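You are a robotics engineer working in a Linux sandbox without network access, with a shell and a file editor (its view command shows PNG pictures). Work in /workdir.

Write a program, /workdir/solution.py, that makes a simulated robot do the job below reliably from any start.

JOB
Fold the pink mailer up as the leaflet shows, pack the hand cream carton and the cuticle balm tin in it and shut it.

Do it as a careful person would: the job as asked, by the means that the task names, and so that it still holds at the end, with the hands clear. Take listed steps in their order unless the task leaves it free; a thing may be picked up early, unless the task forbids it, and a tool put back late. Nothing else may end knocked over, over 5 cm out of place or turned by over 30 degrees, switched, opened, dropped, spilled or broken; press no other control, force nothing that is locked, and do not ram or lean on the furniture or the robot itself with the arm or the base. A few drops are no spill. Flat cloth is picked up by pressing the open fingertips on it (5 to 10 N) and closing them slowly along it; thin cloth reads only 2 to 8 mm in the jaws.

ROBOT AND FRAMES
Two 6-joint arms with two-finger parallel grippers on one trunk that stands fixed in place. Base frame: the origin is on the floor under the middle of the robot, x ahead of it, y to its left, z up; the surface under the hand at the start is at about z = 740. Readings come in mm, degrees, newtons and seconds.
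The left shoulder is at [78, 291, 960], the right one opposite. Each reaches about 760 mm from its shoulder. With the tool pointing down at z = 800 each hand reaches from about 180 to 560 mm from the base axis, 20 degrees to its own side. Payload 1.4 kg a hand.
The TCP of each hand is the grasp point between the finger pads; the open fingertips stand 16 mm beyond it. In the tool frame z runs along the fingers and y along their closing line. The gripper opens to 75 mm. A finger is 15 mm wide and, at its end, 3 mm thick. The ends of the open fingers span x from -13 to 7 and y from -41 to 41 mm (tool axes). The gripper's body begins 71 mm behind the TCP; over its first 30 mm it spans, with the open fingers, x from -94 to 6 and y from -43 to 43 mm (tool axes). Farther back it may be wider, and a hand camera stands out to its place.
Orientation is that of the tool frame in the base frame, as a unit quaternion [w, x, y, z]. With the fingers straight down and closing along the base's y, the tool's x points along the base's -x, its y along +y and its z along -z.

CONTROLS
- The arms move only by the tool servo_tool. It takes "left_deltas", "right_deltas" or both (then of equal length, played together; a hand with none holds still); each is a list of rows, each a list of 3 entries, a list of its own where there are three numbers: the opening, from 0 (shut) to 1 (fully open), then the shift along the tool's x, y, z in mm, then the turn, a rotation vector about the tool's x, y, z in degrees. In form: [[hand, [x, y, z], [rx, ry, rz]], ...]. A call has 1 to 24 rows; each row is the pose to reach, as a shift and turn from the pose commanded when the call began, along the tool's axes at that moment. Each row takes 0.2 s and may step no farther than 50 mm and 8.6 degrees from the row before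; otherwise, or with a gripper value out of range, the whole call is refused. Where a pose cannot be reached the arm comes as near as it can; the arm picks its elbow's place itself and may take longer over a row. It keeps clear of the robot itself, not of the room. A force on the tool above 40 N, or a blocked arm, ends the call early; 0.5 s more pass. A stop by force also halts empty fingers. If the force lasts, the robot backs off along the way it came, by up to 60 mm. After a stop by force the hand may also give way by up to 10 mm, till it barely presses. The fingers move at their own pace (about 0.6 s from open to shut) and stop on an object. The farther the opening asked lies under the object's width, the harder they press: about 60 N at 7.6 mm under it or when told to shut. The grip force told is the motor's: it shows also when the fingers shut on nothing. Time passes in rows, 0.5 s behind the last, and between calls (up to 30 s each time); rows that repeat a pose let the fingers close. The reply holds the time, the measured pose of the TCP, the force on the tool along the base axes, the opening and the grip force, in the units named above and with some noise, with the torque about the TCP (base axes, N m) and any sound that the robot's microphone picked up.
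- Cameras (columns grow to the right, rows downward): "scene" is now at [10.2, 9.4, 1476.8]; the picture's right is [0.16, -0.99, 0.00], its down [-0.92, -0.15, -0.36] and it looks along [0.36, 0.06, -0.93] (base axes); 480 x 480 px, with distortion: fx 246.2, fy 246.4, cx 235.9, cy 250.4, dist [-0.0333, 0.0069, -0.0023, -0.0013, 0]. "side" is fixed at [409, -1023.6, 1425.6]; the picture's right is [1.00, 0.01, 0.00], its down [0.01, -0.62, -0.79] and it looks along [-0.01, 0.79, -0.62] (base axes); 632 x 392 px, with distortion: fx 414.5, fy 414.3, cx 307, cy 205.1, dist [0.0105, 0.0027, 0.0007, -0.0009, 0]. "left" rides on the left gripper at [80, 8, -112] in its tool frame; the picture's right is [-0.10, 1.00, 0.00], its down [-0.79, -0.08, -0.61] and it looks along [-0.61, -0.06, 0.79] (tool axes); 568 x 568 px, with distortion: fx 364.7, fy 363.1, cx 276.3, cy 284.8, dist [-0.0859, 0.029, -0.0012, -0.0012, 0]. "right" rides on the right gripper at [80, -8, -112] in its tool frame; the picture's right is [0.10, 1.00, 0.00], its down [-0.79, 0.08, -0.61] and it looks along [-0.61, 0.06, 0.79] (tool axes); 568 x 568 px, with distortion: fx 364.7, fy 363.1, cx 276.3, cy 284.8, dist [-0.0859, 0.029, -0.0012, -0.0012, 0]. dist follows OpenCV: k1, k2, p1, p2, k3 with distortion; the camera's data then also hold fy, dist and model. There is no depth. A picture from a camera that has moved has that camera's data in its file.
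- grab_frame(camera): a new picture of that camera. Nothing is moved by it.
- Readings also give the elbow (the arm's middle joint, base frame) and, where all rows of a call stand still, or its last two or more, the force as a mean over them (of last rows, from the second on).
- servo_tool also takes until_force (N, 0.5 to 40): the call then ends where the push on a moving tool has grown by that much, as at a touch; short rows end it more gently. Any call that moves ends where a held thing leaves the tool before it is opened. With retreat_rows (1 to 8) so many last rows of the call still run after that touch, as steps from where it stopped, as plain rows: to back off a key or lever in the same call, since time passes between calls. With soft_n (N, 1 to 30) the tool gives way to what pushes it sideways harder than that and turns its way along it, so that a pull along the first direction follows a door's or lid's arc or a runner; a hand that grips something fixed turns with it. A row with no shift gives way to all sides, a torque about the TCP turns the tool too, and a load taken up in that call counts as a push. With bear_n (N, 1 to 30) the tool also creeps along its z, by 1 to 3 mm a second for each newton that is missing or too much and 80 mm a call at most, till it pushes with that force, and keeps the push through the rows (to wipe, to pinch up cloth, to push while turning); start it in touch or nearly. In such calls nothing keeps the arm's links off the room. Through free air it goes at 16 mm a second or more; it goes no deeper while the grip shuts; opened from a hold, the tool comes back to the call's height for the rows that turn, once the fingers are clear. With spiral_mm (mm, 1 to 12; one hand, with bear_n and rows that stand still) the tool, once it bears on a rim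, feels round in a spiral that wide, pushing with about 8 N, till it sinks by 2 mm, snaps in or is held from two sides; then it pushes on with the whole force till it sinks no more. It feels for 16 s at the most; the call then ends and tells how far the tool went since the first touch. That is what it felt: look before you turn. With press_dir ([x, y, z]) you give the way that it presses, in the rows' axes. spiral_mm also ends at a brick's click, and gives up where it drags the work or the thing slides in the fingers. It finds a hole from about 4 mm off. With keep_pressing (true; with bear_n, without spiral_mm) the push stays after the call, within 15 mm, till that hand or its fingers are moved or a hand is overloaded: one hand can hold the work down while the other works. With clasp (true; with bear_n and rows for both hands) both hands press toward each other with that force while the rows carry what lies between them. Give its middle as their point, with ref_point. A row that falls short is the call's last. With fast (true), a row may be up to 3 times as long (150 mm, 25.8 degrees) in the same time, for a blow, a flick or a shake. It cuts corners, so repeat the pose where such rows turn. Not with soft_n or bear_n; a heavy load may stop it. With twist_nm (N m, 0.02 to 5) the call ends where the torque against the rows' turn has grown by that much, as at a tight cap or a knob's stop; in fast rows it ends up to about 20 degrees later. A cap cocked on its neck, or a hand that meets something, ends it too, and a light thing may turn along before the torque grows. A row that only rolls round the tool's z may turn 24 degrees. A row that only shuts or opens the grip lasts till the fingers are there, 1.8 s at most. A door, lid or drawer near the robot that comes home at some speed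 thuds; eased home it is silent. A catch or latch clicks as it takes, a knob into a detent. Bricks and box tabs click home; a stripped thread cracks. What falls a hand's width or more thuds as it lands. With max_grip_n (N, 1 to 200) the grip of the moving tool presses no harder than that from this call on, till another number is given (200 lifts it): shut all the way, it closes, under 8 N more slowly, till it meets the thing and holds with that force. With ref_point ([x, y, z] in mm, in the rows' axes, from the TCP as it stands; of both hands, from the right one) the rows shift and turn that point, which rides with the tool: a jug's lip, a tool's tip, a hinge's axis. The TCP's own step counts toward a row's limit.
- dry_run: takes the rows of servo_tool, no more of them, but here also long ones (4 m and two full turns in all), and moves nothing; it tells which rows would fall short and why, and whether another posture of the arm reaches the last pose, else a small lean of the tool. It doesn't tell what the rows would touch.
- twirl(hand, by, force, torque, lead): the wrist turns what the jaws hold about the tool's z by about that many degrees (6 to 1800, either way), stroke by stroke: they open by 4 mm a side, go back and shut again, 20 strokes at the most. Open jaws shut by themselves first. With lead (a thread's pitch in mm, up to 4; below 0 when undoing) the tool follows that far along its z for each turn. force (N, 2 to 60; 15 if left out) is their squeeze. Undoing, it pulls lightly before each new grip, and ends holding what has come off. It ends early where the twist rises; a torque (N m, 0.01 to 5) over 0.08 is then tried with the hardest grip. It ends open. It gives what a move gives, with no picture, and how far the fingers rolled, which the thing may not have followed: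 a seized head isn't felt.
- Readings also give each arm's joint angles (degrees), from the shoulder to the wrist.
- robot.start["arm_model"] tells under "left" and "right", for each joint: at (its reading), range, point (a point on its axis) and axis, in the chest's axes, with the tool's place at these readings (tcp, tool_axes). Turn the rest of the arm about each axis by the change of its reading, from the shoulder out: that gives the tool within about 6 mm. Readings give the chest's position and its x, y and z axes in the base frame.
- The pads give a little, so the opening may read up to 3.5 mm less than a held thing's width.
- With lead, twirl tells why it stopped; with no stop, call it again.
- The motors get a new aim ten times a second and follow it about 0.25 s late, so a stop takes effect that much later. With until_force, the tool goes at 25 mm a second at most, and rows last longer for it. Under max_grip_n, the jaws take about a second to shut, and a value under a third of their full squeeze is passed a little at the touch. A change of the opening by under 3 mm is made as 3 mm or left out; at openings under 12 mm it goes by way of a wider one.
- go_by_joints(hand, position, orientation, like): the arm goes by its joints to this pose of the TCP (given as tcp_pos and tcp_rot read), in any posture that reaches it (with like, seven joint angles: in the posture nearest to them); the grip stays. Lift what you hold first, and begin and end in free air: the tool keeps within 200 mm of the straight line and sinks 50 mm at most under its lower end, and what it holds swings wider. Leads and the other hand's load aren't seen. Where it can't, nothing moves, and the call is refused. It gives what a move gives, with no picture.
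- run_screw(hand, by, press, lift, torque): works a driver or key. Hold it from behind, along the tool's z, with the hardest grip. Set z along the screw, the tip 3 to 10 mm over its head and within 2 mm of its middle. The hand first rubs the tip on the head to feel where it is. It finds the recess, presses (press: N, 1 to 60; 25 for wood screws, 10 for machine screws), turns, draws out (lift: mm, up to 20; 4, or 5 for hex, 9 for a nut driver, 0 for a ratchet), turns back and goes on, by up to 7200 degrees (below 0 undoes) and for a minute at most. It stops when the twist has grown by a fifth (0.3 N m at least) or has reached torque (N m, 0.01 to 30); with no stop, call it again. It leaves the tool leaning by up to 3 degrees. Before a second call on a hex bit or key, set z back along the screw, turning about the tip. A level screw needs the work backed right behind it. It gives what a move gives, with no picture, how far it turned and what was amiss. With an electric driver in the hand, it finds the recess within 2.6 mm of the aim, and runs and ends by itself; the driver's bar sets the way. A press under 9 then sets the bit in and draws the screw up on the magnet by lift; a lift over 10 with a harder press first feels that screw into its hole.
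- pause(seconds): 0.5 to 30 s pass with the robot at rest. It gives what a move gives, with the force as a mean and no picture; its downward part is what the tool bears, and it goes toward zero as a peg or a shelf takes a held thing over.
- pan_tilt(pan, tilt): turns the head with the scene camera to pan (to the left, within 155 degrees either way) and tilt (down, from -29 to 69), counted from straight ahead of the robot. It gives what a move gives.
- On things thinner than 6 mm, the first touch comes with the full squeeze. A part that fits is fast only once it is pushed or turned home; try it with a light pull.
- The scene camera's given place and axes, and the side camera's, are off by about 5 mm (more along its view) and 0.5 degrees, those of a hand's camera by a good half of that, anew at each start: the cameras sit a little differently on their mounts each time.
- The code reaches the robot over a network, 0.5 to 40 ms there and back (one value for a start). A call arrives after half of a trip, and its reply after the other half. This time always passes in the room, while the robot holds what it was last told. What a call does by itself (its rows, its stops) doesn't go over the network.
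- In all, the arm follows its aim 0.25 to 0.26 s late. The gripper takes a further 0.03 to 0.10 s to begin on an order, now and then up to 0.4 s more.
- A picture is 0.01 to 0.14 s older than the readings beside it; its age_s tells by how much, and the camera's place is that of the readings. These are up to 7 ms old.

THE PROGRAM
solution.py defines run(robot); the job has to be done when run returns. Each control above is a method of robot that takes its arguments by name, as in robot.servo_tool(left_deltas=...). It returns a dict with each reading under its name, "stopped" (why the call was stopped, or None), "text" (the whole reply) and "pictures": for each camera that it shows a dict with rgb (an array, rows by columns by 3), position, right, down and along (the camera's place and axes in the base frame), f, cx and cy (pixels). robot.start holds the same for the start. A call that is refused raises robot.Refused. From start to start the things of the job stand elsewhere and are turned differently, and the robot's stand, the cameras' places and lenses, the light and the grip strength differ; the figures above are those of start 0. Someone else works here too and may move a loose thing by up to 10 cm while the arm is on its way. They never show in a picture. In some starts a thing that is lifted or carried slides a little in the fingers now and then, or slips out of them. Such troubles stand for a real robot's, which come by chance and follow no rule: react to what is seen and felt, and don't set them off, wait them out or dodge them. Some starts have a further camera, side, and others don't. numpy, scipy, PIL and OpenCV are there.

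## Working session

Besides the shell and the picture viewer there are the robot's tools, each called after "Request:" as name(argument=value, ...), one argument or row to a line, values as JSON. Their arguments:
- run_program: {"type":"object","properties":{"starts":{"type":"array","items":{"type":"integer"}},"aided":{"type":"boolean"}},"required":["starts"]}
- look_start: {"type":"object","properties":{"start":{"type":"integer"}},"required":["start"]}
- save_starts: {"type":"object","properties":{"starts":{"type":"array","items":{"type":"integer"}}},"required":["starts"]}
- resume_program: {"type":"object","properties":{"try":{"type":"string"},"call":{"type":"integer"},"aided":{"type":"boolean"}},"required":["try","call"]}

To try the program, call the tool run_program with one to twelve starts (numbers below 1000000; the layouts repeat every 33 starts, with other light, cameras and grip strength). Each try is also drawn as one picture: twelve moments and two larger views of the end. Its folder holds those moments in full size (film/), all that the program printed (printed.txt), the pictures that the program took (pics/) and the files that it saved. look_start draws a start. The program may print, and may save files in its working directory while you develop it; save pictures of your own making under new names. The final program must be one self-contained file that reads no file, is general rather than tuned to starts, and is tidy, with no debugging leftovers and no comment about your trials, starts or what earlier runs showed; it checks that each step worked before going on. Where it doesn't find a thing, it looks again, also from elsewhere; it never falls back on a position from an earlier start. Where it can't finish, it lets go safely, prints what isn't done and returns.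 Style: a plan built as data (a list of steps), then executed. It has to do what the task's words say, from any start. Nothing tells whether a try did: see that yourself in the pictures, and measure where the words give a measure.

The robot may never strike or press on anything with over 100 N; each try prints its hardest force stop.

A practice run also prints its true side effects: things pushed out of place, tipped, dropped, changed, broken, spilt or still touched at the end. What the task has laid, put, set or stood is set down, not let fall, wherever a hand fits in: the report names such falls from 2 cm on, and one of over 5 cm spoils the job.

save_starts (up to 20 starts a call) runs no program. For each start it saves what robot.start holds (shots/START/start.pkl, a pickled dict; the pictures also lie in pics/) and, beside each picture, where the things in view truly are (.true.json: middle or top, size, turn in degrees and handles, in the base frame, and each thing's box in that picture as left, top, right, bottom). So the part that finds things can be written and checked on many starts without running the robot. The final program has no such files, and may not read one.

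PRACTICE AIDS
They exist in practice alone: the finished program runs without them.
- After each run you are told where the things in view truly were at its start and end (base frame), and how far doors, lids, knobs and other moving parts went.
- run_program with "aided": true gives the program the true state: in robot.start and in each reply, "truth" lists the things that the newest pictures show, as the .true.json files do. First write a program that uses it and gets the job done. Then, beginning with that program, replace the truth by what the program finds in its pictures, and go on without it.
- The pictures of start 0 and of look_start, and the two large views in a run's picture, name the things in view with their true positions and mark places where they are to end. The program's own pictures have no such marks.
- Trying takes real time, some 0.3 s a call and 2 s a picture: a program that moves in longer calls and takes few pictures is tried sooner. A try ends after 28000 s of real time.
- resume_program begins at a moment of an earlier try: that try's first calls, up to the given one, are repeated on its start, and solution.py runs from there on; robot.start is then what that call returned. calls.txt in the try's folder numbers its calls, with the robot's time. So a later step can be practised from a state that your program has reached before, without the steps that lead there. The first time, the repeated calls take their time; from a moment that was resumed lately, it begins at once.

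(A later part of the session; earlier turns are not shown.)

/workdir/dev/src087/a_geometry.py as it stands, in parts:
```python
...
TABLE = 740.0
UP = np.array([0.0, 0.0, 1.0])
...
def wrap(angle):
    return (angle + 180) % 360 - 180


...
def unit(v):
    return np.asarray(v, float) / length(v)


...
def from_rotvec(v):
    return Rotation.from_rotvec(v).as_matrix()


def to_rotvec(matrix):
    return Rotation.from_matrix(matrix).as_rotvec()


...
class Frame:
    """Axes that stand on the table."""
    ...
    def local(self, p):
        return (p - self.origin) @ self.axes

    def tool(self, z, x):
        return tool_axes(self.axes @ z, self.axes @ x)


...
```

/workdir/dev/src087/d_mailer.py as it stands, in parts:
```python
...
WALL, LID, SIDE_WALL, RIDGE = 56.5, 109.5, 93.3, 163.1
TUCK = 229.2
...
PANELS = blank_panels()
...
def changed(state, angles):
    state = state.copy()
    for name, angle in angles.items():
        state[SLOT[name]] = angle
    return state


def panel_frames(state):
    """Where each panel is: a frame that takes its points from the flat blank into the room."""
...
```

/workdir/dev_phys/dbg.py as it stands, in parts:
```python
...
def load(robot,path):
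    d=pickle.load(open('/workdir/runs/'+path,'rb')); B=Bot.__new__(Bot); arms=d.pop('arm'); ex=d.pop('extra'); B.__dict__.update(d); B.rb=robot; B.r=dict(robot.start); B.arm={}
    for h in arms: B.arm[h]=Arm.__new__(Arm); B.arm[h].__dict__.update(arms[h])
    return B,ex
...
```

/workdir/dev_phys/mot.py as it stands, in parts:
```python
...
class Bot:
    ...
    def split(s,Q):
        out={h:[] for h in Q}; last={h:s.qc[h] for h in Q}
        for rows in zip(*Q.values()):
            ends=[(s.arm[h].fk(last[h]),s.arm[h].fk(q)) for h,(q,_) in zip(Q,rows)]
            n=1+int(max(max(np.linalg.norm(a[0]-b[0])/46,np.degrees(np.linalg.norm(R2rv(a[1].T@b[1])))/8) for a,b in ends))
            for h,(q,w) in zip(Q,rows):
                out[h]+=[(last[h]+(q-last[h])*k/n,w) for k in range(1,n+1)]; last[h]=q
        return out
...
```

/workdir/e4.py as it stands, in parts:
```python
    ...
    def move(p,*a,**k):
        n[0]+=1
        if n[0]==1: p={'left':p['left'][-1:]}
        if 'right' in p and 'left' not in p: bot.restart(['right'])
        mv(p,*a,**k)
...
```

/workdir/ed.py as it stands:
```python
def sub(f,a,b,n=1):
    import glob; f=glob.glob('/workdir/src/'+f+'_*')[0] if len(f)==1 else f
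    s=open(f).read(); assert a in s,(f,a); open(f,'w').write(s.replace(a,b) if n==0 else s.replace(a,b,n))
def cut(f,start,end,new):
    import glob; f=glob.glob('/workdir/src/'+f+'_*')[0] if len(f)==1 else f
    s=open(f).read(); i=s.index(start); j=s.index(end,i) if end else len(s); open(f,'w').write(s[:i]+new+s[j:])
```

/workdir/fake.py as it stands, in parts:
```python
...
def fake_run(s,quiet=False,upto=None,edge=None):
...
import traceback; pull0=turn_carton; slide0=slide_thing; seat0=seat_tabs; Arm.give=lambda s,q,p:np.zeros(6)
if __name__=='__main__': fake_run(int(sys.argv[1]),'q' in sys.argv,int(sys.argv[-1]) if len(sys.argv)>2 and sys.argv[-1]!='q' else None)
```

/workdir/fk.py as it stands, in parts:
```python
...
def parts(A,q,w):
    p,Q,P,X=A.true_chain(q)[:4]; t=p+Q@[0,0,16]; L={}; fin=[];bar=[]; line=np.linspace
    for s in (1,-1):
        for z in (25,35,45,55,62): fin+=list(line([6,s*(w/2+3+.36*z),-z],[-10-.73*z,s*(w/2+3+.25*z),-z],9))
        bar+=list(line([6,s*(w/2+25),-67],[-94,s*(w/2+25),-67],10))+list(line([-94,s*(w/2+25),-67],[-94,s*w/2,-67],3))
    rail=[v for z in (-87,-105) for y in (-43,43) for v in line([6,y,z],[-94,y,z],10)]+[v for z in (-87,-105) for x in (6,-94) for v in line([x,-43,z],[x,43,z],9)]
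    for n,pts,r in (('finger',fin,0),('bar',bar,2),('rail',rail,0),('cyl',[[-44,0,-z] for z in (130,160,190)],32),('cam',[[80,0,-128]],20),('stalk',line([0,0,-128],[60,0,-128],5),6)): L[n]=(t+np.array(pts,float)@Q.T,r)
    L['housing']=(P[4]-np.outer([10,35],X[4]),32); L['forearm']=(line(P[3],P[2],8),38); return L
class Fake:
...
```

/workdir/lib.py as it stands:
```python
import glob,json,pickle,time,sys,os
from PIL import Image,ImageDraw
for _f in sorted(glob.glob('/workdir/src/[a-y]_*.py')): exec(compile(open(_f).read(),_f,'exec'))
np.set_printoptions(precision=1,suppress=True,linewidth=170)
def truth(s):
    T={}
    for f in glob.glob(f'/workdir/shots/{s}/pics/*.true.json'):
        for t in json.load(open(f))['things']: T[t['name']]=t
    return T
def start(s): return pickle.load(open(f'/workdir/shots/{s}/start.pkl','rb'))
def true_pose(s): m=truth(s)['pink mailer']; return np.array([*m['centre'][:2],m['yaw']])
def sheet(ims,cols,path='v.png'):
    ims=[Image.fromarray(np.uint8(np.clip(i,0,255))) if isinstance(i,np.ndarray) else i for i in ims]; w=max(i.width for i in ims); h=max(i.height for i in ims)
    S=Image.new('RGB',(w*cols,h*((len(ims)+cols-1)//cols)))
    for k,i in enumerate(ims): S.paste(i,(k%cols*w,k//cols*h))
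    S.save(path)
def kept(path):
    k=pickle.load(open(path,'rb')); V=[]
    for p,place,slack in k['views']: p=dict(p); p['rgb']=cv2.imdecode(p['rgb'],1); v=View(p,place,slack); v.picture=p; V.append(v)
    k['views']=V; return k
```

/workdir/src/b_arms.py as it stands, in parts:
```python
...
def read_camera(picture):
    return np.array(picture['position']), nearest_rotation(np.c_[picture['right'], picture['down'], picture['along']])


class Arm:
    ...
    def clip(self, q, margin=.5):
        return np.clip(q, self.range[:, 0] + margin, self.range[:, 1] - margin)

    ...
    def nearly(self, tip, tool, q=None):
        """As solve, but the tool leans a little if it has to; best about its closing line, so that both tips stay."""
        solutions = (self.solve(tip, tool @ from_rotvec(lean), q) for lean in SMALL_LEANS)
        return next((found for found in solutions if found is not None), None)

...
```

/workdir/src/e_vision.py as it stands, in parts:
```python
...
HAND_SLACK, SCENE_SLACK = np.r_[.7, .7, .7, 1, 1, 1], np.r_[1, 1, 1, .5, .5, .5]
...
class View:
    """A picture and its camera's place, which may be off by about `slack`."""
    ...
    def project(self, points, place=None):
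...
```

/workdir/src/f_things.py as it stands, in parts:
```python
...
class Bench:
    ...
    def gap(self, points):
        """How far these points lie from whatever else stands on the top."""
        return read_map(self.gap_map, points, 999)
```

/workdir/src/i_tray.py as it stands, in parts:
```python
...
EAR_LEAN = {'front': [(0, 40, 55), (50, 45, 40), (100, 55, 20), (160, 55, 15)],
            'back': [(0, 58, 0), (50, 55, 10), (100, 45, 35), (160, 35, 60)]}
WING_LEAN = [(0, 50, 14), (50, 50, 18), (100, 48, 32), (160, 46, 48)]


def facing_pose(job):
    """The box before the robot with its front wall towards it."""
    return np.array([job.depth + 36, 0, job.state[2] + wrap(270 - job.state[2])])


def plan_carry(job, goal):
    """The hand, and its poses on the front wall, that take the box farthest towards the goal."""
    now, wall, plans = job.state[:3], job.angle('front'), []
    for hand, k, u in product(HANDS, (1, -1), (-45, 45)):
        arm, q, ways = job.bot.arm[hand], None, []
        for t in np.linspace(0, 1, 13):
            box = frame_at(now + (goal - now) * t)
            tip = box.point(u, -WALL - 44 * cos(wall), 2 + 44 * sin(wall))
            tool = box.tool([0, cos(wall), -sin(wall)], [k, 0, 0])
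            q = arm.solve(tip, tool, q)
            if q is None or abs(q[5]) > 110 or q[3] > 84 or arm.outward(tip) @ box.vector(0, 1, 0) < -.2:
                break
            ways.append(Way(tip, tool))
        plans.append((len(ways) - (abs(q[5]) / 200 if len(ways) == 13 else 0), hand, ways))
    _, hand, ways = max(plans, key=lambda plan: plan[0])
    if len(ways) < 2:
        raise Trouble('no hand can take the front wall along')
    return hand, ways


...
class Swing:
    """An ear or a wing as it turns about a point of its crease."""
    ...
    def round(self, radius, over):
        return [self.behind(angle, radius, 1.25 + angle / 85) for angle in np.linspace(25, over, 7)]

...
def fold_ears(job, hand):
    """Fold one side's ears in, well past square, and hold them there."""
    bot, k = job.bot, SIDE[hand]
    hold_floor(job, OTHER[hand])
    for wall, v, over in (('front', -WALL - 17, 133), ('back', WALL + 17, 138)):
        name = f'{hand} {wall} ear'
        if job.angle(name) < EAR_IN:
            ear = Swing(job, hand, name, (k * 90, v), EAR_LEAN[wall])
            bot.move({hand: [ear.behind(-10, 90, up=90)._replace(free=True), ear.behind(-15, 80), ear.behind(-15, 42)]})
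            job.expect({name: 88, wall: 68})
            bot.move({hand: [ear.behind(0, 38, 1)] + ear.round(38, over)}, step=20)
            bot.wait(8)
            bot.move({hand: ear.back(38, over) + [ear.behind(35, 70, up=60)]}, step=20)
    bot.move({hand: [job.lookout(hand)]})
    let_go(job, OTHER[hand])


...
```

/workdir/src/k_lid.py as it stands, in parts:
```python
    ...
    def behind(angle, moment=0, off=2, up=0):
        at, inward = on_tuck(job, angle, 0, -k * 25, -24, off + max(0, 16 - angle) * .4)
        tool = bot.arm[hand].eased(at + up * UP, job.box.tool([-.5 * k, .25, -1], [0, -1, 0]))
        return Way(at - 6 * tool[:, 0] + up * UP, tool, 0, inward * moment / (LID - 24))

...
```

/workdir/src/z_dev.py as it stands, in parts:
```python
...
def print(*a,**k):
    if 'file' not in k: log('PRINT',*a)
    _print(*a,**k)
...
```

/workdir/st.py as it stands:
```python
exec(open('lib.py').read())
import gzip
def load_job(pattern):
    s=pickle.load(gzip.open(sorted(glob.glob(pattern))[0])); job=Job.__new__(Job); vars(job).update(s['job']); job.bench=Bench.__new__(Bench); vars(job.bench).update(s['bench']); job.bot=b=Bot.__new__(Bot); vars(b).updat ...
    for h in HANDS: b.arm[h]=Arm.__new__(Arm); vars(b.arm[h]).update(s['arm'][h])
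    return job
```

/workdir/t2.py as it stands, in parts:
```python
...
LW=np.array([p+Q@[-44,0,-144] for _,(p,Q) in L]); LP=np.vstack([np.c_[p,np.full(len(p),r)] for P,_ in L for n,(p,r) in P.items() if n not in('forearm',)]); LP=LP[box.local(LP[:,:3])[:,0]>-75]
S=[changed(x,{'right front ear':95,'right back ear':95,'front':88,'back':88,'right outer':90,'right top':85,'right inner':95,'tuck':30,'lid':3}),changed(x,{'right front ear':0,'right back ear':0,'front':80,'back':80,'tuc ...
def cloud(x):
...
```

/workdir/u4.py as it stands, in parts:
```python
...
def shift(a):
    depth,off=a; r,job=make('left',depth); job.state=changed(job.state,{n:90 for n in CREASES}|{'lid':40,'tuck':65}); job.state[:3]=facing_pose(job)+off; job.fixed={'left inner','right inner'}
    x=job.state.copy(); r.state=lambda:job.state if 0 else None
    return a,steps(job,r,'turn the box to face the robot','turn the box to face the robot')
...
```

View /workdir/v.png

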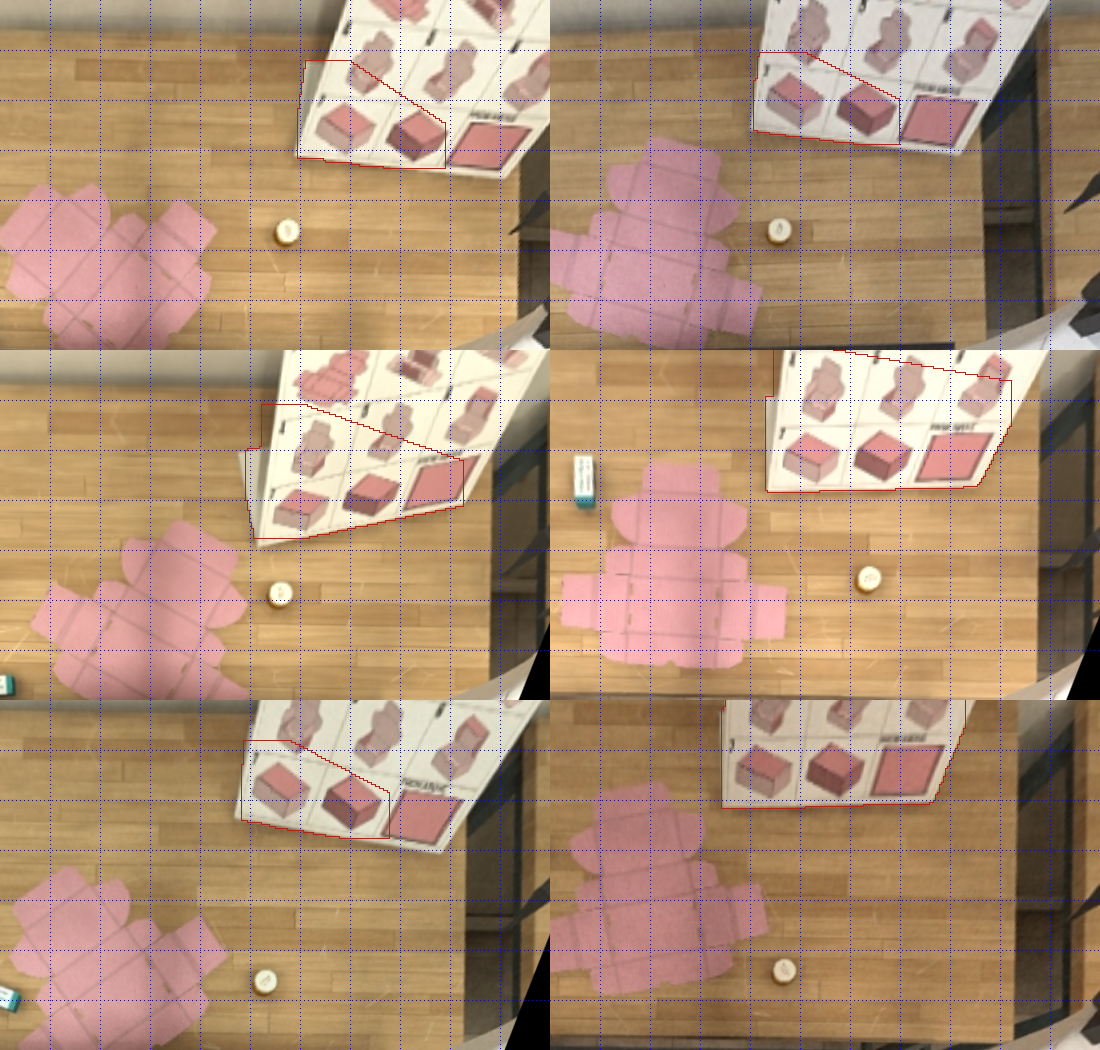

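```bash
cd /workdir && cat > u9.py <<'E'
exec(open('st.py').read())
# leaflet foot for each layout, from the second scene picture of a run
import re
done={}
for d in sorted(glob.glob('runs/0[89]*_start*'))[::-1]:
    s=int(d.split('start')[1]); ps=sorted(glob.glob(d+'/pics/*_scene.png'))
    if s%33 in done or len(ps)<3: continue
    j=json.load(open(ps[1][:-3]+'json')); im=np.array(Image.open(ps[1]).convert('RGB'))
    pic=dict(start(0)['pictures']['scene']); pic.update(j); pic['rgb']=im
    try: v=View(pic,read_camera(pic),SCENE_SLACK)
    except Exception as e: print(d,e,j.keys()); continue
    x,y=np.mgrid[400:900:4.,300:-800:-4.]; P=np.stack([x,y,np.full(x.shape,TABLE)],-1)[::-1]
    px=v.project(P); top=cv2.remap(im,np.float32(px[...,0]),np.float32(px[...,1]),cv2.INTER_LINEAR)
    for X in range(500,900,100): top[(900-X)//4,::3]=(0,0,255)
    for Y in range(-700,300,100): top[::3,(300-Y)//4]=(0,0,255) if Y else (255,0,0)
    top=Image.fromarray(top); ImageDraw.Draw(top).text((3,3),str(s%33),fill=(0,0,0)); done[s%33]=top
sheet([done[k] for k in sorted(done)],5); print(len(done))
E
python3 u9.py
```

```text
33
```

View /workdir/v.png

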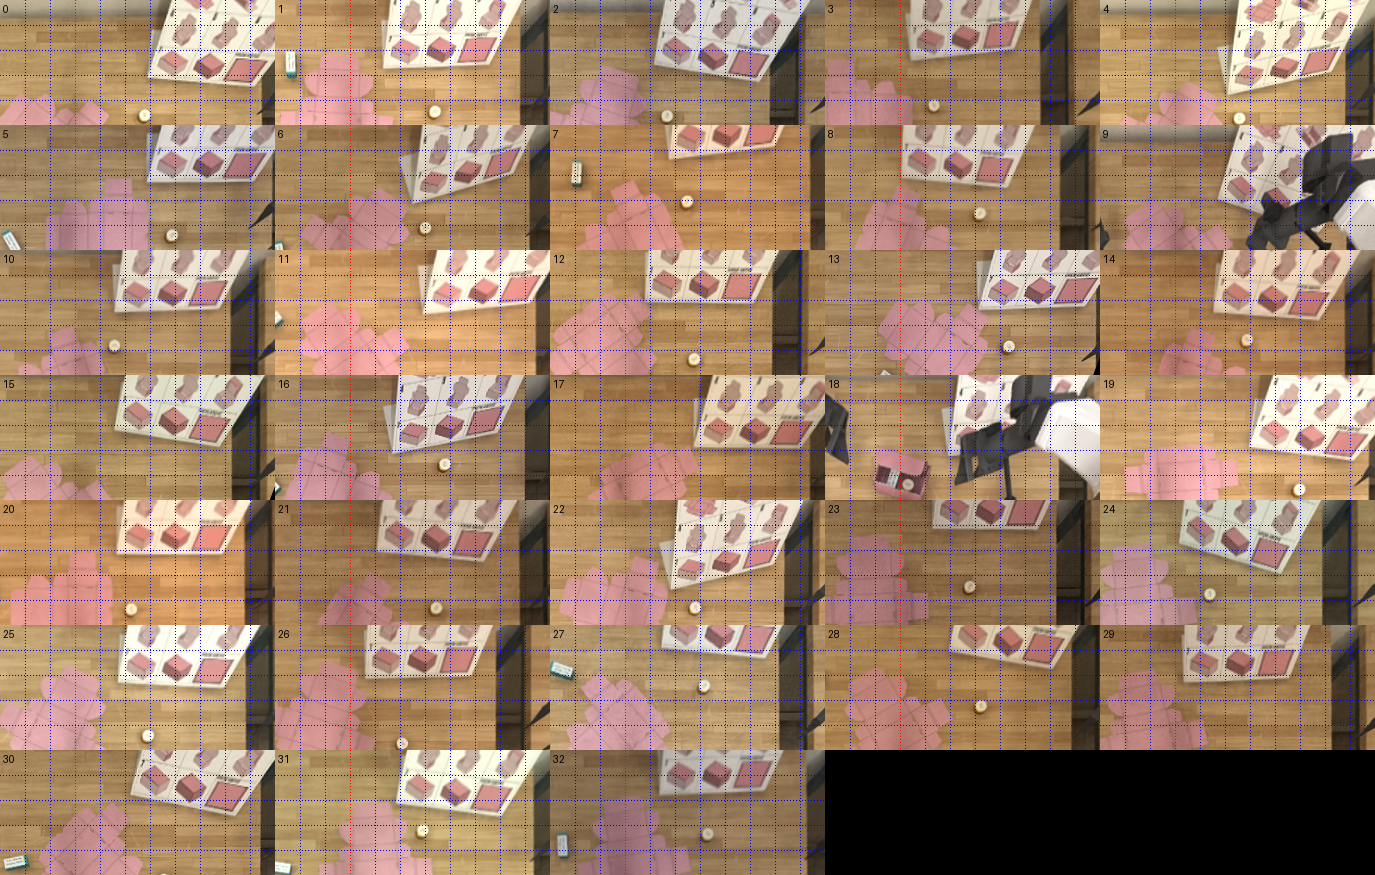

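```bash
cd /workdir && cat > u10.py <<'E'
exec(open('st.py').read()); exec(open('fk.py').read())
for s in (68,70,66):
    v=kept(sorted(glob.glob(f'runs/099_start{s}/k*_look.pkl'))[0])['views'][-1]
    im=np.array(Image.open(sorted(glob.glob(f'runs/099_start{s}/pics/*_scene.png'))[1]).convert('RGB')).astype(int)
    white=np.uint8((im.min(2)>im[5:25,100:200].min(2).mean()+25)); white[300:]=0; white[:,:240]=0
    white=cv2.morphologyEx(white,cv2.MORPH_OPEN,np.ones((3,3)))
    c=max(cv2.findContours(white,cv2.RETR_EXTERNAL,cv2.CHAIN_APPROX_NONE)[0],key=cv2.contourArea)[:,0]
    for name,w,z in (('TL',(-1,-1),1005),('TR',(1,-1),1005),('BL',(-1,1),742),('BR',(1,1),742)):
        px=c[np.argmax(c@w)]
        x,y=np.mgrid[400:1000:2.,100:-900:-2.]; P=np.stack([x,y,np.full(x.shape,z)],-1).reshape(-1,3)
        print(s,name,px,P[np.linalg.norm(v.project(P)-px,axis=-1).argmin()],end=' ')
    print()
E
python3 u10.py; python3 - <<'E'
import pickle
s=pickle.load(open('/workdir/shots/0/start.pkl','rb')); print({k:v for k,v in s['arm_model']['right'].items()})
E
```

```text
68 TL [330 111] [ 758. -302. 1005.] 68 TR [397 119] [ 732. -528. 1005.] 68 BL [317 175] [ 722. -346.  742.] 68 BR [371 178] [ 718. -590.  742.] 
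70 TL [363  95] [ 682. -364. 1005.] 70 TR [435  85] [ 728. -586. 1005.] 70 BL [344 139] [ 800. -434.  742.] 70 BR [421 127] [ 864. -762.  742.] 
66 TL [322 128] [ 694. -310. 1005.] 66 TR [434 129] [ 686. -714. 1005.] 66 BL [301 200] [ 588. -292.  742.] 66 BR [406 185] [ 666. -804.  742.] 
{'at': [35.06, 22.65, 0.0, 83.5, 73.47, 89.47, 34.83], 'range': [[-148.0, 173.0], [-88.0, 118.0], [0.0, 0.0], [2.0, 175.0], [-88.0, 88.0], [2.0, 178.0], [-118.0, 118.0]], 'point': [[60.0, -300.0, -40.9], [76.4, -288.5, 0.0], [76.4, -288.5, 0.0], [159.6, -230.1, 243.6], [365.9, -85.3, 233.1], [398.6, -62.4, 159.4], [366.3, -84.7, 123.8]], 'axis': [[0.0, 0.0, 1.0], [-0.5744, 0.8186, 0.0], [0.0, 0.0, 0.0], [-0.5744, 0.8186, 0.0], [-0.5744, 0.8186, 0.0], [-0.8185, -0.5744, -0.0066], [0.0, 0.0114, -0.9999]], 'slides': [False, False, False, False, False, False, False], 'tcp': [322.3, -83.3, -7.2], 'tool_axes': [[-1.0, -0.0041, -0.0001], [-0.0041, 0.9999, 0.0114], [0.0, 0.0114, -0.9999]]}
```

```bash
cd /workdir && cat > u11.py <<'E'
# clearance of the right arm from the leaflet along the plan
import sys; sys.argv=sys.argv[:1]+sys.argv[1:]
src=open('fake.py').read().replace("if __name__=='__main__'","if 0"); exec(src)
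LEAF={4:((512,-220),(78,-405)),2:((638,-105),(-46,-410)),22:((545,-185),(80,-410)),0:((586,-293),(-41,-417))}
def leaf_frame(c,d):
    a=unit(np.r_[d,0.]); n=np.cross(UP,a); up=unit(UP+.4*n); return Frame(np.r_[c,TABLE],np.c_[a,up,np.cross(a,up)])
LF={k:leaf_frame(*v) for k,v in LEAF.items()}
check0=Fake.check; worst={}
def check(s,moved):
    if 'full' in sys.argv: check0(s,moved)
    if 'right' not in moved: return
    P=parts(s.K['right'],s.q['right'],s.w['right'])
    for k,f in LF.items():
        for part,(pts,r) in P.items():
            l=f.local(pts); near=np.clip(l,[0,0,0],[420,285,0]); d=np.linalg.norm(l-near,axis=1)*np.where((np.abs(l-near)[:,:2].max(1)==0)&(l[:,2]*f.axes[0,2]>0),-1,1)-r
            key=(s.tag,k)
            if d.min()<worst.get(key,(999,))[0]: worst[key]=(d.min(),part,pts[d.argmin()].round())
Fake.check=check
fake_run(int(sys.argv[1]),'full' not in sys.argv)
for tag in dict.fromkeys(k[0] for k in worst):
    o=[f'{k}: {worst[tag,k][0]:.0f} {worst[tag,k][1]}'+(f'{worst[tag,k][2]}' if k==4 else '') for k in LF if worst[tag,k][0]<70]
    if o: print(tag,*o,sep=' | ')
E
python3 u11.py 4; python3 u11.py 2
```

```text
4 puth slid putc layb liftf liftf liftt liftt raiseb foldf turnb turnb liftl liftl liftr liftr foldl foldr setw raisel raiser rolll rollr packh packc foldl foldr foldt bendl shutl 988 515
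put the cuticle balm tin aside | 4: 61 housing[ 531. -239. 1029.]
lift the tuck flap | 4: 49 housing[ 500. -182.  917.]
fold the front and the back wall up | 4: 21 housing[ 511. -235.  874.] | 22: 57 housing
fold the front and the back wall up (look) | 4: 68 housing[ 499. -220.  978.]
lift the right side | 4: 65 bar[ 477. -216.  834.]
fold the right ears in | 4: -86 housing[ 632. -320.  842.] | 2: -11 housing | 22: -49 housing | 0: -39 housing
fold the right wing | 4: -16 bar[ 585. -242.  871.] | 22: 21 bar | 0: 53 housing
bend the lid forwards | 4: 57 rail[ 509. -184.  869.]
shut the lid | 4: 57 rail[ 509. -184.  869.]
2 putc layb liftf liftf liftt liftt raiseb foldf turnb turnb liftl liftl liftr liftr foldl foldr setw raisel raiser rolll rollr packh packc foldl foldr foldt bendl shutl 975 504
put the cuticle balm tin aside | 4: 46 bar[ 496. -201.  826.]
lift the tuck flap | 4: 42 housing[ 508. -180.  917.] | 22: 67 housing
fold the front and the back wall up | 4: 10 housing[ 525. -253.  871.] | 22: 47 housing | 0: 61 housing
fold the front and the back wall up (look) | 4: 58 housing[ 509. -218.  976.]
lift the right side | 4: 65 bar[ 477. -216.  834.]
fold the right ears in | 4: -86 housing[ 632. -320.  842.] | 2: -11 housing | 22: -49 housing | 0: -39 housing
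fold the right wing | 4: -16 bar[ 585. -242.  871.] | 22: 21 bar | 0: 53 housing
bend the lid forwards | 4: 57 rail[ 509. -184.  869.]
shut the lid | 4: 57 rail[ 509. -184.  869.]
```

```bash
cd /workdir && sed -n 1,60p src/d_mailer.py; cat src/k_lid.py; python3 u11.py 2 full | grep -A3 "ears in\|wing"| cut -c1-420
```

```text
# =============================================================================================================== mailer

CARD = 3.0
WALL, LID, SIDE_WALL, RIDGE = 56.5, 109.5, 93.3, 163.1
TUCK = 229.2

Panel = namedtuple('Panel', 'parent hinge outward outline')


def arc(u, v, radius, first, last):
    return [(u + radius * cos(a), v + radius * sin(a)) for a in np.linspace(first, last, 4)]


def mirrored(half):
    return half + [(-u, v) for u, v in half[::-1]]


def blank_panels():
    """The panels of the flat blank, each after the one that it hangs on."""
    panels = {
        'floor': Panel(None, None, None, mirrored([(SIDE_WALL, -WALL), (SIDE_WALL, WALL)])),
        'front': Panel('floor', (0, -WALL), (0, -1), mirrored(arc(0, -119, 10, 75, 0) + [(90, -119), (90, -WALL)])),
        'back': Panel('floor', (0, WALL), (0, 1), mirrored([(90, WALL), (90, TUCK - LID)])),
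        'lid': Panel('back', (0, TUCK - LID), (0, 1), mirrored([(82, TUCK - LID), (82, TUCK)])),
        'tuck': Panel('lid', (0, TUCK), (0, 1), mirrored([(78, TUCK)] + arc(58, 265, 20, 0, 90)))}
    ear = [(90, 117), (118, 115.3), (142, 101.7), (142, 63.5), (138.5, 60), (90, 60)]
    wing = [(82, 121.5), (90, 122.5), (100, 126.2), (114.2, 137), (125.7, 151.2), (136, 169.5), (136, 203), (82, 221)]
    for hand, k in SIDE.items():
        for name, parent, outline in (
                ('front ear', 'front', [(u, -v) for u, v in ear]), ('back ear', 'back', ear), ('wing', 'lid', wing),
                ('outer', 'floor', [(SIDE_WALL, -58), (156.3, -58), (156.3, 58), (SIDE_WALL, 58)]),
                ('top', f'{hand} outer', [(156.3, -54), (RIDGE, -54), (RIDGE, 54), (156.3, 54)]),
                ('inner', f'{hand} top', [(RIDGE, -54), (223, -51.5), (223, 51.5), (RIDGE, 54)])):
            panels[f'{hand} {name}'] = Panel(parent, (k * outline[0][0], 0), (k, 0), [(k * u, v) for u, v in outline])
    return {name: panel._replace(outline=np.array(panel.outline, float)) for name, panel in panels.items()}


PANELS = blank_panels()
CREASES = list(PANELS)[1:]
SLOT = {name: 3 + i for i, name in enumerate(CREASES)}      # a state is the floor's x, y and turn, then the creases


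def changed(state, angles):
    state = state.copy()
    for name, angle in angles.items():
        state[SLOT[name]] = angle
    return state


def panel_frames(state):
    """Where each panel is: a frame that takes its points from the flat blank into the room."""
    frames = {'floor': frame_at(state)}
    for name in CREASES:
        panel = PANELS[name]
        parent, hinge = frames[panel.parent], np.array([*panel.hinge, CARD / 2])
        fold = turn([panel.outward[1], -panel.outward[0], 0], state[SLOT[name]])
        frames[name] = Frame(parent.point(*(hinge - fold @ hinge)), parent.axes @ fold)
    return frames


# ============================================================================================================== the lid

TUCKED = 70                 # the lid rests farther down than this only with its tuck flap behind the front wall


def hold_ridge(job, hand, back, v=-12):
    """Pin the box down by a side wall, outside the lid's way: one fingertip on its ridge and the other beside it."""
    bot, k, tool = job.bot, SIDE[hand], job.box.tool([-.6 * SIDE[hand], back, -1], [0, -1, 0])
    bot.move({hand: [bot.via(hand, job.box.point(k * 125, -40, 120), tool)]})
    job.refine(hand)
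    out = job.box.vector(k, 0, 0)
    tip = job.box.point(k * 89, v, 67) - 6 * tool[:, 0] + 4 * across(tool, out)
    bot.move({hand: [Way(tip + 18 * UP, tool, 8, rows=5)]})
    bot.settle(hand)
    bot.move({hand: [Way(tip, rows=3), Way(push=-18 * UP - 1.5 * out)]})


def fold_wing(job, hand):
    """Break a wing's crease in a pinch, which spares the lid's; then push it well past square and hold it there."""
    bot, name = job.bot, f'{hand} wing'
    hold_ridge(job, OTHER[hand], .65)
    wing = Swing(job, hand, name, (SIDE[hand] * 82, TUCK - LID + 50), WING_LEAN)

    def pinch(angle, radius, width, rows=1):
        tip, out = wing.hinge + radius * wing.ray(angle) + (4 + max(0, radius - 25) * .6) * UP, wing.ray(max(angle, 12))
        return Way(tip, bot.arm[hand].eased(tip, tool_axes(-out - UP, out)), width, rows=rows)

    first = job.angle(name)
    job.expect({name: 95})
    if first < 20:
        bot.move({hand: [pinch(12, 110, 45)._replace(free=True), pinch(5, 70, 45), pinch(0, 22, 45),
                         pinch(5, 22, 0, 4)]}, grip=25)
        bot.move({hand: [pinch(angle, 22, 0) for angle in (25, 45, 62)] + [Way(rows=3)]}, step=20)
        bot.move({hand: [Way(width=50, rows=3), pinch(45, 90, 50)]})
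    bot.move({hand: [wing.behind(20, 100)._replace(free=True), wing.behind(-5, 75), wing.behind(0, 46)]})
    bot.move({hand: wing.round(42, 160)}, step=20)
    bot.wait(8)
    bot.move({hand: wing.back(42, 160) + [wing.behind(45, 100), job.lookout(hand)]}, step=20)
    bot.move({OTHER[hand]: let_up(bot, OTHER[hand], 70)})


def on_tuck(job, lid, tuck, u, along, off=0):
    """A point `off` outside the tuck flap's middle plane, `along` from its crease; and the flap's inward normal."""
    flap = panel_frames(changed(job.state, {'lid': lid, 'tuck': tuck}))['tuck']
    return flap.point(u, TUCK + along, CARD / 2 - off), flap.vector(0, 0, 1)


def over_lid(job, hand, back, side):
    """The tool with its jaws fore and aft, leaning back towards the robot and out to the hand's side."""
    k = SIDE[hand]
    return job.box.tool([-k * sin(side), cos(side) * sin(back), -cos(side) * cos(back)], [k, 0, 0])


def fold_tuck(job, hand):
    """Bend the tuck flap forwards in a pinch, then push it past square with the outer finger and hold it there."""
    bot, u, lid, first = job.bot, SIDE[hand] * 10, job.angle('lid'), job.angle('tuck')
    hold_ridge(job, OTHER[hand], .3)

    def pinch(angle, along, width, rows=1):
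        tool = over_lid(job, hand, lid + angle, np.interp(lid + angle, [16, 60], [40, 25]))
        return Way(on_tuck(job, lid, angle, u, along)[0], tool, width, rows=rows)

    def bear(lid, angle, back, side, width, moments):
        """The outer fingertip on the flap, with these moments (N mm) about the lid's crease and the flap's."""
        tip, *turned = (on_tuck(job, lid + a, angle + b, u, 36, 2)[0] for a, b in ((0, 0), (1, 0), (0, 1)))
        tool, push = over_lid(job, hand, back, side), np.linalg.lstsq(np.degrees(turned - tip), moments, rcond=1e-3)[0]
        return Way(tip - across(tool, job.box.vector(0, cos(back), sin(back))) * (width / 2 + 1.5), tool, width, push)

    start = pinch(first + 10, 100, 60)
    bot.move({hand: [bot.via(hand, start.tip + job.box.vector(9 * u, -80, -10), start.tool, 60), start,
                     pinch(first + 5, 70, 60), pinch(first, 32, 60), pinch(first, 32, 0, 5)]}, grip=25)
    job.expect({'tuck': 68, 'lid': lid})
    bot.move({hand: [pinch(angle, 32, 0) for angle in np.linspace(first, 80, 5)[1:]] + [Way(rows=10)]}, step=20)
    bot.move({hand: [bear(lid, 84, 78, 25, 12, (100, 150)), bear(lid, 90, 72, 22, 24, (100, 180))]}, step=10)
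    bot.move({hand: [bear(lid + 2, 100, 60, 15, 36, (100, 200)), bear(lid + 5, 113, 50, 15, 36, (120, 240))]}, step=15)
    bot.wait(5)
    tip = bot.aim[hand][0]
    bot.move({hand: [Way(tip + job.box.vector(0, -5, 25), push=NO_PUSH), Way(tip + job.box.vector(0, -30, 50)),
                     Way(tip + job.box.vector(3 * u, -30, 100)), job.lookout(hand)]})
    bot.move({OTHER[hand]: let_up(bot, OTHER[hand], 70)})


def bend_lid(job, hand):
    """Draw the lid forwards from behind, and hold it there till its crease has set."""
    bot, k, first = job.bot, SIDE[hand], job.angle('lid')
    hold_ridge(job, OTHER[hand], .3, 10)

    def behind(angle, moment=0, off=2, up=0):
        at, inward = on_tuck(job, angle, 0, -k * 25, -24, off + max(0, 16 - angle) * .4)
        tool = bot.arm[hand].eased(at + up * UP, job.box.tool([-.5 * k, .25, -1], [0, -1, 0]))
        return Way(at - 6 * tool[:, 0] + up * UP, tool, 0, inward * moment / (LID - 24))

    above = behind(first, off=12, up=60)
    bot.move({hand: [bot.via(hand, above.tip + job.box.vector(k * 90, -70, 0), above.tool, 0),
                     bot.via(hand, above.tip, above.tool), behind(first, off=9)]})
    job.expect({'lid': 40})
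    bot.move({hand: [behind(angle, 200) for angle in np.linspace(first + 5, 68, 6)]}, step=12)
    bot.wait(6)
    bot.move({hand: [behind(55), behind(40, off=5), behind(35, off=10, up=40), job.lookout(hand)]}, step=20)
    bot.move({OTHER[hand]: let_up(bot, OTHER[hand], 70)})


def shut_lid(job, hand):
    """Draw the lid down with the back finger while the front finger steers the tuck flap in, and press it home."""
    bot, k, lid, tuck = job.bot, SIDE[hand], job.angle('lid'), job.angle('tuck')
    hold_ridge(job, OTHER[hand], .3, 10)

    def hook(angle, back, moment=0, width=60, off=2, up=0):
        """The back finger on the lid, just behind the tuck flap's crease."""
        apex, inward = on_tuck(job, angle, 0, -k * 20, 0, off)
        slope = max(angle, back)
        finger = apex + job.box.vector(0, 21 * sin(slope), up - 21 * cos(slope))
        tip = finger - width / 2 * job.box.vector(0, cos(back), sin(back))
        return Way(tip, over_lid(job, hand, back, 25), width, inward * moment / (LID - 21))

    def vee(angle, flap, along, lid_moment, flap_moment):
        """The back finger on the lid and the front finger on the tuck flap."""
        top, down = on_tuck(job, angle, 0, -k * 20, -22, 2)
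        face, inward = on_tuck(job, angle, flap, -k * 20, along, 2)
        u, on_face = job.box.vector(1, 0, 0), flap_moment / along
        on_top = max(0, lid_moment - on_face * (along + LID * cos(flap))) / (LID - 22)
        tool = tool_axes(np.cross(unit(top - face), u) * cos(15) - k * u * sin(15), k * u)
        return Way((top + face) / 2, tool, length(top - face), on_top * down + on_face * inward)

    above = hook(lid, 15, off=10, up=55)
    bot.move({hand: [bot.via(hand, above.tip + job.box.vector(k * 90, -70, 0), above.tool, 60),
                     bot.via(hand, above.tip, above.tool), hook(lid, 8, off=10, up=8)]})
    bot.settle(hand)
    job.expect({'lid': 90, 'tuck': 90})
    if lid < TUCKED:
        first = max(lid, 48)        # the flap swings in over the front wall only while the lid is under 60 degrees
        bot.move({hand: [hook(max(lid, 44), 4, 60), hook(first, 2, 80, 58)]}, step=8)
        bot.move({hand: [vee(first - 1, tuck + 16, 38, 70, 110), vee(45, 100, 35, 60, 150), vee(45, 119, 33, 60, 190),
                         Way(rows=3), vee(57, 119, 32, 150, 200), vee(68, 115, 30, 220, 200), Way(rows=2),
                         vee(72, 98, 24, 230, 100), hook(74, 16, 230, 40), hook(74, 12, 230)]}, step=15)
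    bot.move({hand: [hook(max(lid, 82), 14, 300), hook(91, 16, 800)]}, step=15)
    bot.wait(8)
    short = bot.tip(hand)[0][2] - bot.aim[hand][0][2]
    bot.move({hand: [hook(90, 16), hook(90, 16, up=70)]})
    bot.move({OTHER[hand]: let_up(bot, OTHER[hand], 70)})
    bot.wait(5)
    job.lid_home = short < 6


def shut(job):
    """Whether the lid was felt to go home, and is seen to have stayed there."""
    return job.lid_home and job.angle('lid') > 81
fold the left ears in 59s [426.   0. -90.]
  ~~ fold the left ears in l rail/LI 2[-90,-17,22]
fold the right ears in 59s [426.   0. -90.]
  ~~ fold the right ears in r finger/RBE -0[125,81,22]
set the walls upright 34s [426.   0. -90.]
raise the left side 41s [426.   0. -90.]
  ~~ raise the left side r rail/front 3[-13,-2,4]
--
fold the left wing 43s [426.   0. -90.]
fold the right wing 44s [426.   0. -90.]
fold the tuck flap 36s [426.   0. -90.]
bend the lid forwards 33s [426.   0. -90.]
  ~~ bend the lid forwards l finger/lid -1[29,100,147] finger/tuck -1[29,100,147]
--
fold the right ears in | 4: -86 housing[ 632. -320.  842.] | 2: -11 housing | 22: -49 housing | 0: -39 housing
fold the right wing | 4: -16 bar[ 585. -242.  871.] | 22: 21 bar | 0: 53 housing
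bend the lid forwards | 4: 57 rail[ 509. -184.  869.]
shut the lid | 4: 57 rail[ 509. -184.  869.]
```

```bash
cd /workdir && cp -r src dev/src099 && python3 - <<'E'
exec(open('ed.py').read())
sub('i',"'back': [(0, 58, 0), (50, 55, 10), (100, 45, 35), (160, 35, 60)]}","'back': [(0, 52, 36), (50, 52, 30), (100, 45, 36), (160, 35, 60)]}")
sub('i',"WING_LEAN = [(0, 50, 14), (50, 50, 18),","WING_LEAN = [(0, 50, 30), (50, 50, 26),")
sub('i',"""            bot.move({hand: [ear.behind(-10, 90, up=90)._replace(free=True), ear.behind(-15, 80), ear.behind(-15, 42)]})
""","""            bot.move({hand: [ear.behind(0, 90, up=90)._replace(free=True), ear.behind(-8, 80), ear.behind(-22, 44)]})
""")
E
python3 u11.py 2 full | grep -A3 "ears in\|wing"| cut -c1-420
```

```text
fold the left ears in 57s [426.   0. -90.]
  ~~ fold the left ears in l rail/LI -1[-126,85,13] finger/LI -1[-166,81,14] bar/LI 0[-146,83,13]
fold the right ears in 58s [426.   0. -90.]
  ~~ fold the right ears in r finger/RI -1[166,83,14] bar/RI -0[166,83,13] rail/RI -1[126,88,13] finger/RBE -1[126,88,13]
set the walls upright 34s [426.   0. -90.]
raise the left side 41s [426.   0. -90.]
  ~~ raise the left side r rail/front 3[-13,-2,4]
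--
fold the left wing 44s [426.   0. -90.]
fold the right wing 44s [426.   0. -90.]
fold the tuck flap 36s [426.   0. -90.]
bend the lid forwards 33s [426.   0. -90.]
  ~~ bend the lid forwards l finger/lid -1[29,100,147] finger/tuck -1[29,100,147]
--
fold the right ears in | 4: -24 bar[ 564. -212.  812.] | 22: 12 bar | 0: 54 bar
fold the right wing | 4: 5 bar[ 576. -232.  911.] | 22: 41 bar
bend the lid forwards | 4: 57 rail[ 509. -184.  869.]
shut the lid | 4: 57 rail[ 509. -184.  869.]
```

```bash
cd /workdir && cat > u12.py <<'E'
exec(open('st.py').read()); exec(open('fk.py').read())
LEAF={4:((512,-220),(78,-405)),22:((545,-185),(80,-410))}
def leaf_frame(c,d):
    a=unit(np.r_[d,0.]); n=np.cross(UP,a); up=unit(UP+.4*n); return Frame(np.r_[c,TABLE],np.c_[a,up,np.cross(a,up)])
LF={k:leaf_frame(*v) for k,v in LEAF.items()}
job=load_job('runs/099_start68/s0310*'); arm=job.bot.arm['right']
def panel_d(pts,r,f,name):
    l=f.local(pts); poly=np.float32(PANELS[name].outline)
    return min(np.hypot(max(0,-cv2.pointPolygonTest(poly,(float(a[0]),float(a[1])),True)),a[2]-1.5) for a in l)-r-1.5
def clear(ways,x,names):
    F=panel_frames(x); W={}
    for a,b in zip(ways,ways[1:]):
        for t in (0,.33,.66,1):
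            q=arm.nearly(a.tip+(b.tip-a.tip)*t,a.tool@from_rotvec(t*to_rotvec(a.tool.T@b.tool)))
            if q is None: W['reach']=-99; continue
            for part,(pts,r) in parts(arm,q,0).items():
                for k,f in LF.items():
                    l=f.local(pts); near=np.clip(l,[0,0,0],[420,285,0]); d=np.linalg.norm(l-near,axis=1)*np.where((np.abs(l-near)[:,:2].max(1)==0)&(l[:,2]*f.axes[0,2]>0),-1,1)-r
                    W[k]=min(W.get(k,999),d.min())
                if part in('finger','bar','rail','cam','cyl'):
                    for n in names: W[n]=min(W.get(n,999),panel_d(pts,r,F[n],n))
    return {k:round(v) for k,v in W.items()}
if __name__=='__main__':
  for back in (68,):
    job.state=changed(job.state,{'back':back,'right inner':32,'right front ear':90}); job.state[:3]=426,0,270
    for lean,swing in [(58,0),(44,36),(44,46),(38,46),(38,56),(32,56)]:
        ear=Swing(job,'right','right back ear',(90,WALL+17),[(0,lean,swing),(50,min(55,lean+3),max(10,swing-8)),(100,45,max(35,swing-8)),(160,35,60)])
        ways=[ear.behind(0,90,up=90),ear.behind(-8,80),ear.behind(-22,44)]
        print(back,lean,swing,clear(ways,job.state,['right inner','right wing','right back ear','right front ear']),clear([ear.behind(0,38)]+ear.round(38,138)+ear.back(38,138)+[ear.behind(35,70,up=60)],job.state,['right inner','right wing','right front ear','lid']))
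E
python3 u12.py
```

```text
68 58 0 {4: -83, 22: -47, 'right inner': 18, 'right wing': 43, 'right back ear': 4, 'right front ear': 100} {4: -69, 22: -33, 'right inner': 4, 'right wing': 23, 'right front ear': 7, 'lid': 34}
68 44 36 {4: -22, 22: 11, 'right inner': 4, 'right wing': 32, 'right back ear': -1, 'right front ear': 55} {4: -9, 22: 25, 'right inner': 14, 'right wing': 23, 'right front ear': 7, 'lid': 34}
68 44 46 {4: -10, 22: 26, 'right inner': 4, 'right wing': 33, 'right back ear': -1, 'right front ear': 39} {4: 3, 22: 40, 'right inner': 11, 'right wing': 25, 'right front ear': 6, 'lid': 34}
68 38 46 {4: -15, 22: 21, 'right inner': 9, 'right wing': 25, 'right back ear': -1, 'right front ear': 42} {4: 1, 22: 35, 'right inner': 19, 'right wing': 25, 'right front ear': 6, 'lid': 34}
68 38 56 {4: 0, 22: 36, 'right inner': 8, 'right wing': 26, 'right back ear': -1, 'right front ear': 34} {4: 14, 22: 50, 'right inner': 16, 'right wing': 30, 'right front ear': 3, 'lid': 36}
68 32 56 {4: -5, 22: 31, 'right inner': 13, 'right wing': 18, 'right back ear': 0, 'right front ear': 42} {4: 9, 22: 45, 'right inner': 23, 'right wing': 30, 'right front ear': 3, 'lid': 36}
```

```bash
cd /workdir && python3 - <<'E'
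exec(open('ed.py').read())
sub('i',"'back': [(0, 52, 36), (50, 52, 30), (100, 45, 36), (160, 35, 60)]}","'back': [(0, 43, 36), (50, 47, 30), (100, 45, 36), (160, 35, 60)]}")
cut('i','def facing_pose','def plan_carry','''def facing_pose(job):
    """The box before the robot with its front wall towards it; a little aside if something stands behind an ear."""
    x = job.depth + 36
    y = sum(35 * k for k in (1, -1) if job.bench.gap(np.array([x + 115, -215 * k, TABLE])) < 10)
    return np.array([x, y, job.state[2] + wrap(270 - job.state[2])])


''')
E
cat > u13.py <<'E'
exec(open('st.py').read())
for d in sorted(glob.glob('runs/099_start*')):
    job=load_job(d+'/s00*'); print(d[-2:],facing_pose(job)[:2],end=' ')
E
python3 u13.py; echo; sed -i "s/^fake_run(int/if 'y' in sys.argv: facing_pose=lambda job:np.array([440,45,job.state[2]+wrap(270-job.state[2])])\nfake_run(int/" u11.py; python3 u11.py 2 full y | cut -c1-300 | grep -v "^[a-z ]* [0-9]*s \["
```

```text
48 [426.   0.] 60 [436.   0.] 61 [426.   0.] 62 [426.   0.] 63 [426.   0.] 64 [426.   0.] 65 [426.   0.] 66 [426.   0.] 67 [426.   0.] 68 [426.   0.] 69 [426.   0.] 70 [426.  35.] 
  ~~ fold the left ears in l rail/LI 4[-88,-19,21]
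  ~~ fold the right ears in r finger/RBE -0[125,88,14]
  ~~ raise the left side r rail/front 2[-13,-2,4]
  ~~ raise the right side l rail/front 3[13,-1,4]
  ~~ roll the left side in r rail/front 2[-13,-2,4]
  ~~ roll the left side in l rail/LFE -1[-89,35,14]
  ~~ roll the right side in l rail/front 3[13,-1,4]
  ~~ roll the right side in r rail/RFE -1[88,35,15]
  ~~ pack the hand cream carton l bar/LFE 3[-34,4,-1] bar/LT 1[-34,4,-1] bar/LI -0[-34,4,-1]
  ~~ pack the cuticle balm tin r bar/RT 1[25,4,0] bar/RI 1[25,4,0]
2 putc layb liftf liftf liftt liftt raiseb foldf turnb turnb liftl liftl liftr liftr foldl foldr setw raisel raiser rolll rollr packh packc foldl foldr foldt bendl shutl 972 504
put the cuticle balm tin aside | 4: 46 bar[ 496. -201.  826.]
lift the tuck flap | 4: 42 housing[ 508. -180.  917.] | 22: 67 housing
fold the front and the back wall up | 4: 10 housing[ 525. -253.  871.] | 22: 47 housing | 0: 61 housing
fold the front and the back wall up (look) | 4: 58 housing[ 509. -218.  976.]
lift the right side | 4: 52 bar[ 491. -209.  832.]
fold the right ears in | 4: -32 bar[ 569. -213.  800.] | 22: -8 bar
raise the right side | 4: 61 bar[ 474. -250.  800.]
roll the right side in | 4: 67 finger[ 476. -212.  832.]
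fold the right wing | 4: -9 bar[ 573. -214.  872.] | 22: 21 bar
```

```bash
cd /workdir && cat > u14.py <<'E'
exec(open('u12.py').read().split("if __name__")[0])
for back in (68,83):
    job.state=changed(job.state,{'back':back,'right inner':32,'right front ear':90}); job.state[:3]=430,35,270
    for lean,swing in [(43,36),(42,42),(42,50)]:
        ear=Swing(job,'right','right back ear',(90,WALL+17),[(0,lean,swing),(50,46,32),(100,45,36),(160,35,60)])
        ways=[ear.behind(0,80,up=90),ear.behind(-5,65),ear.behind(-20,44)]
        print(back,lean,swing,clear(ways,job.state,['right inner','right wing','right back ear','right front ear']),clear([ear.behind(0,38)]+ear.round(38,138)+ear.back(38,138)+[ear.behind(35,70,up=60)],job.state,['right inner','right wing','right front ear','lid']))
job.state=changed(job.state,{'back':89,'right wing':38}); job.state[:3]=442,35,270
for swing in (14,30,38):
  for first,r in ((-5,75),(8,68)):
    wing=Swing(job,'right','right wing',(82,TUCK-LID+50),[(0, 50, swing), (50, 50, (swing+26)/2), (100, 48, 32), (160, 46, 48)])
    print(swing,first,clear([wing.behind(20,100),wing.behind(first,r),wing.behind(first+5,46)],job.state,['right wing']),clear(wing.round(42,160),job.state,['lid','tuck']))
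E
python3 u14.py
```

```text
68 43 36 {4: -14, 22: 5, 'right inner': 9, 'right wing': 31, 'right back ear': -1, 'right front ear': 55} {4: 9, 22: 18, 'right inner': 15, 'right wing': 24, 'right front ear': 7, 'lid': 34}
68 42 42 {4: -7, 22: 11, 'right inner': 10, 'right wing': 31, 'right back ear': -1, 'right front ear': 46} {4: 13, 22: 24, 'right inner': 15, 'right wing': 24, 'right front ear': 7, 'lid': 34}
68 42 50 {4: 2, 22: 22, 'right inner': 9, 'right wing': 32, 'right back ear': 0, 'right front ear': 35} {4: 21, 22: 35, 'right inner': 13, 'right wing': 24, 'right front ear': 7, 'lid': 34}
83 43 36 {4: -10, 22: 8, 'right inner': 11, 'right wing': 17, 'right back ear': 2, 'right front ear': 56} {4: 13, 22: 22, 'right inner': 14, 'right wing': 7, 'right front ear': 2, 'lid': 28}
83 42 42 {4: -3, 22: 14, 'right inner': 12, 'right wing': 15, 'right back ear': 2, 'right front ear': 46} {4: 15, 22: 28, 'right inner': 14, 'right wing': 7, 'right front ear': 2, 'lid': 28}
83 42 50 {4: 6, 22: 25, 'right inner': 11, 'right wing': 15, 'right back ear': 1, 'right front ear': 35} {4: 25, 22: 39, 'right inner': 14, 'right wing': 7, 'right front ear': 2, 'lid': 28}
14 -5 {4: -21, 22: 16, 'right wing': 30} {4: 16, 22: 37, 'lid': 7, 'tuck': 13}
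14 8 {4: 4, 22: 29, 'right wing': 21} {4: 16, 22: 37, 'lid': 7, 'tuck': 13}
30 -5 {4: 4, 22: 38, 'right wing': 26} {4: 31, 22: 56, 'lid': 7, 'tuck': 13}
30 8 {4: 18, 22: 49, 'right wing': 18} {4: 31, 22: 56, 'lid': 7, 'tuck': 13}
38 -5 {4: 14, 22: 50, 'right wing': 24} {4: 39, 22: 64, 'lid': 7, 'tuck': 13}
38 8 {4: 29, 22: 58, 'right wing': 16} {4: 39, 22: 64, 'lid': 7, 'tuck': 13}
```

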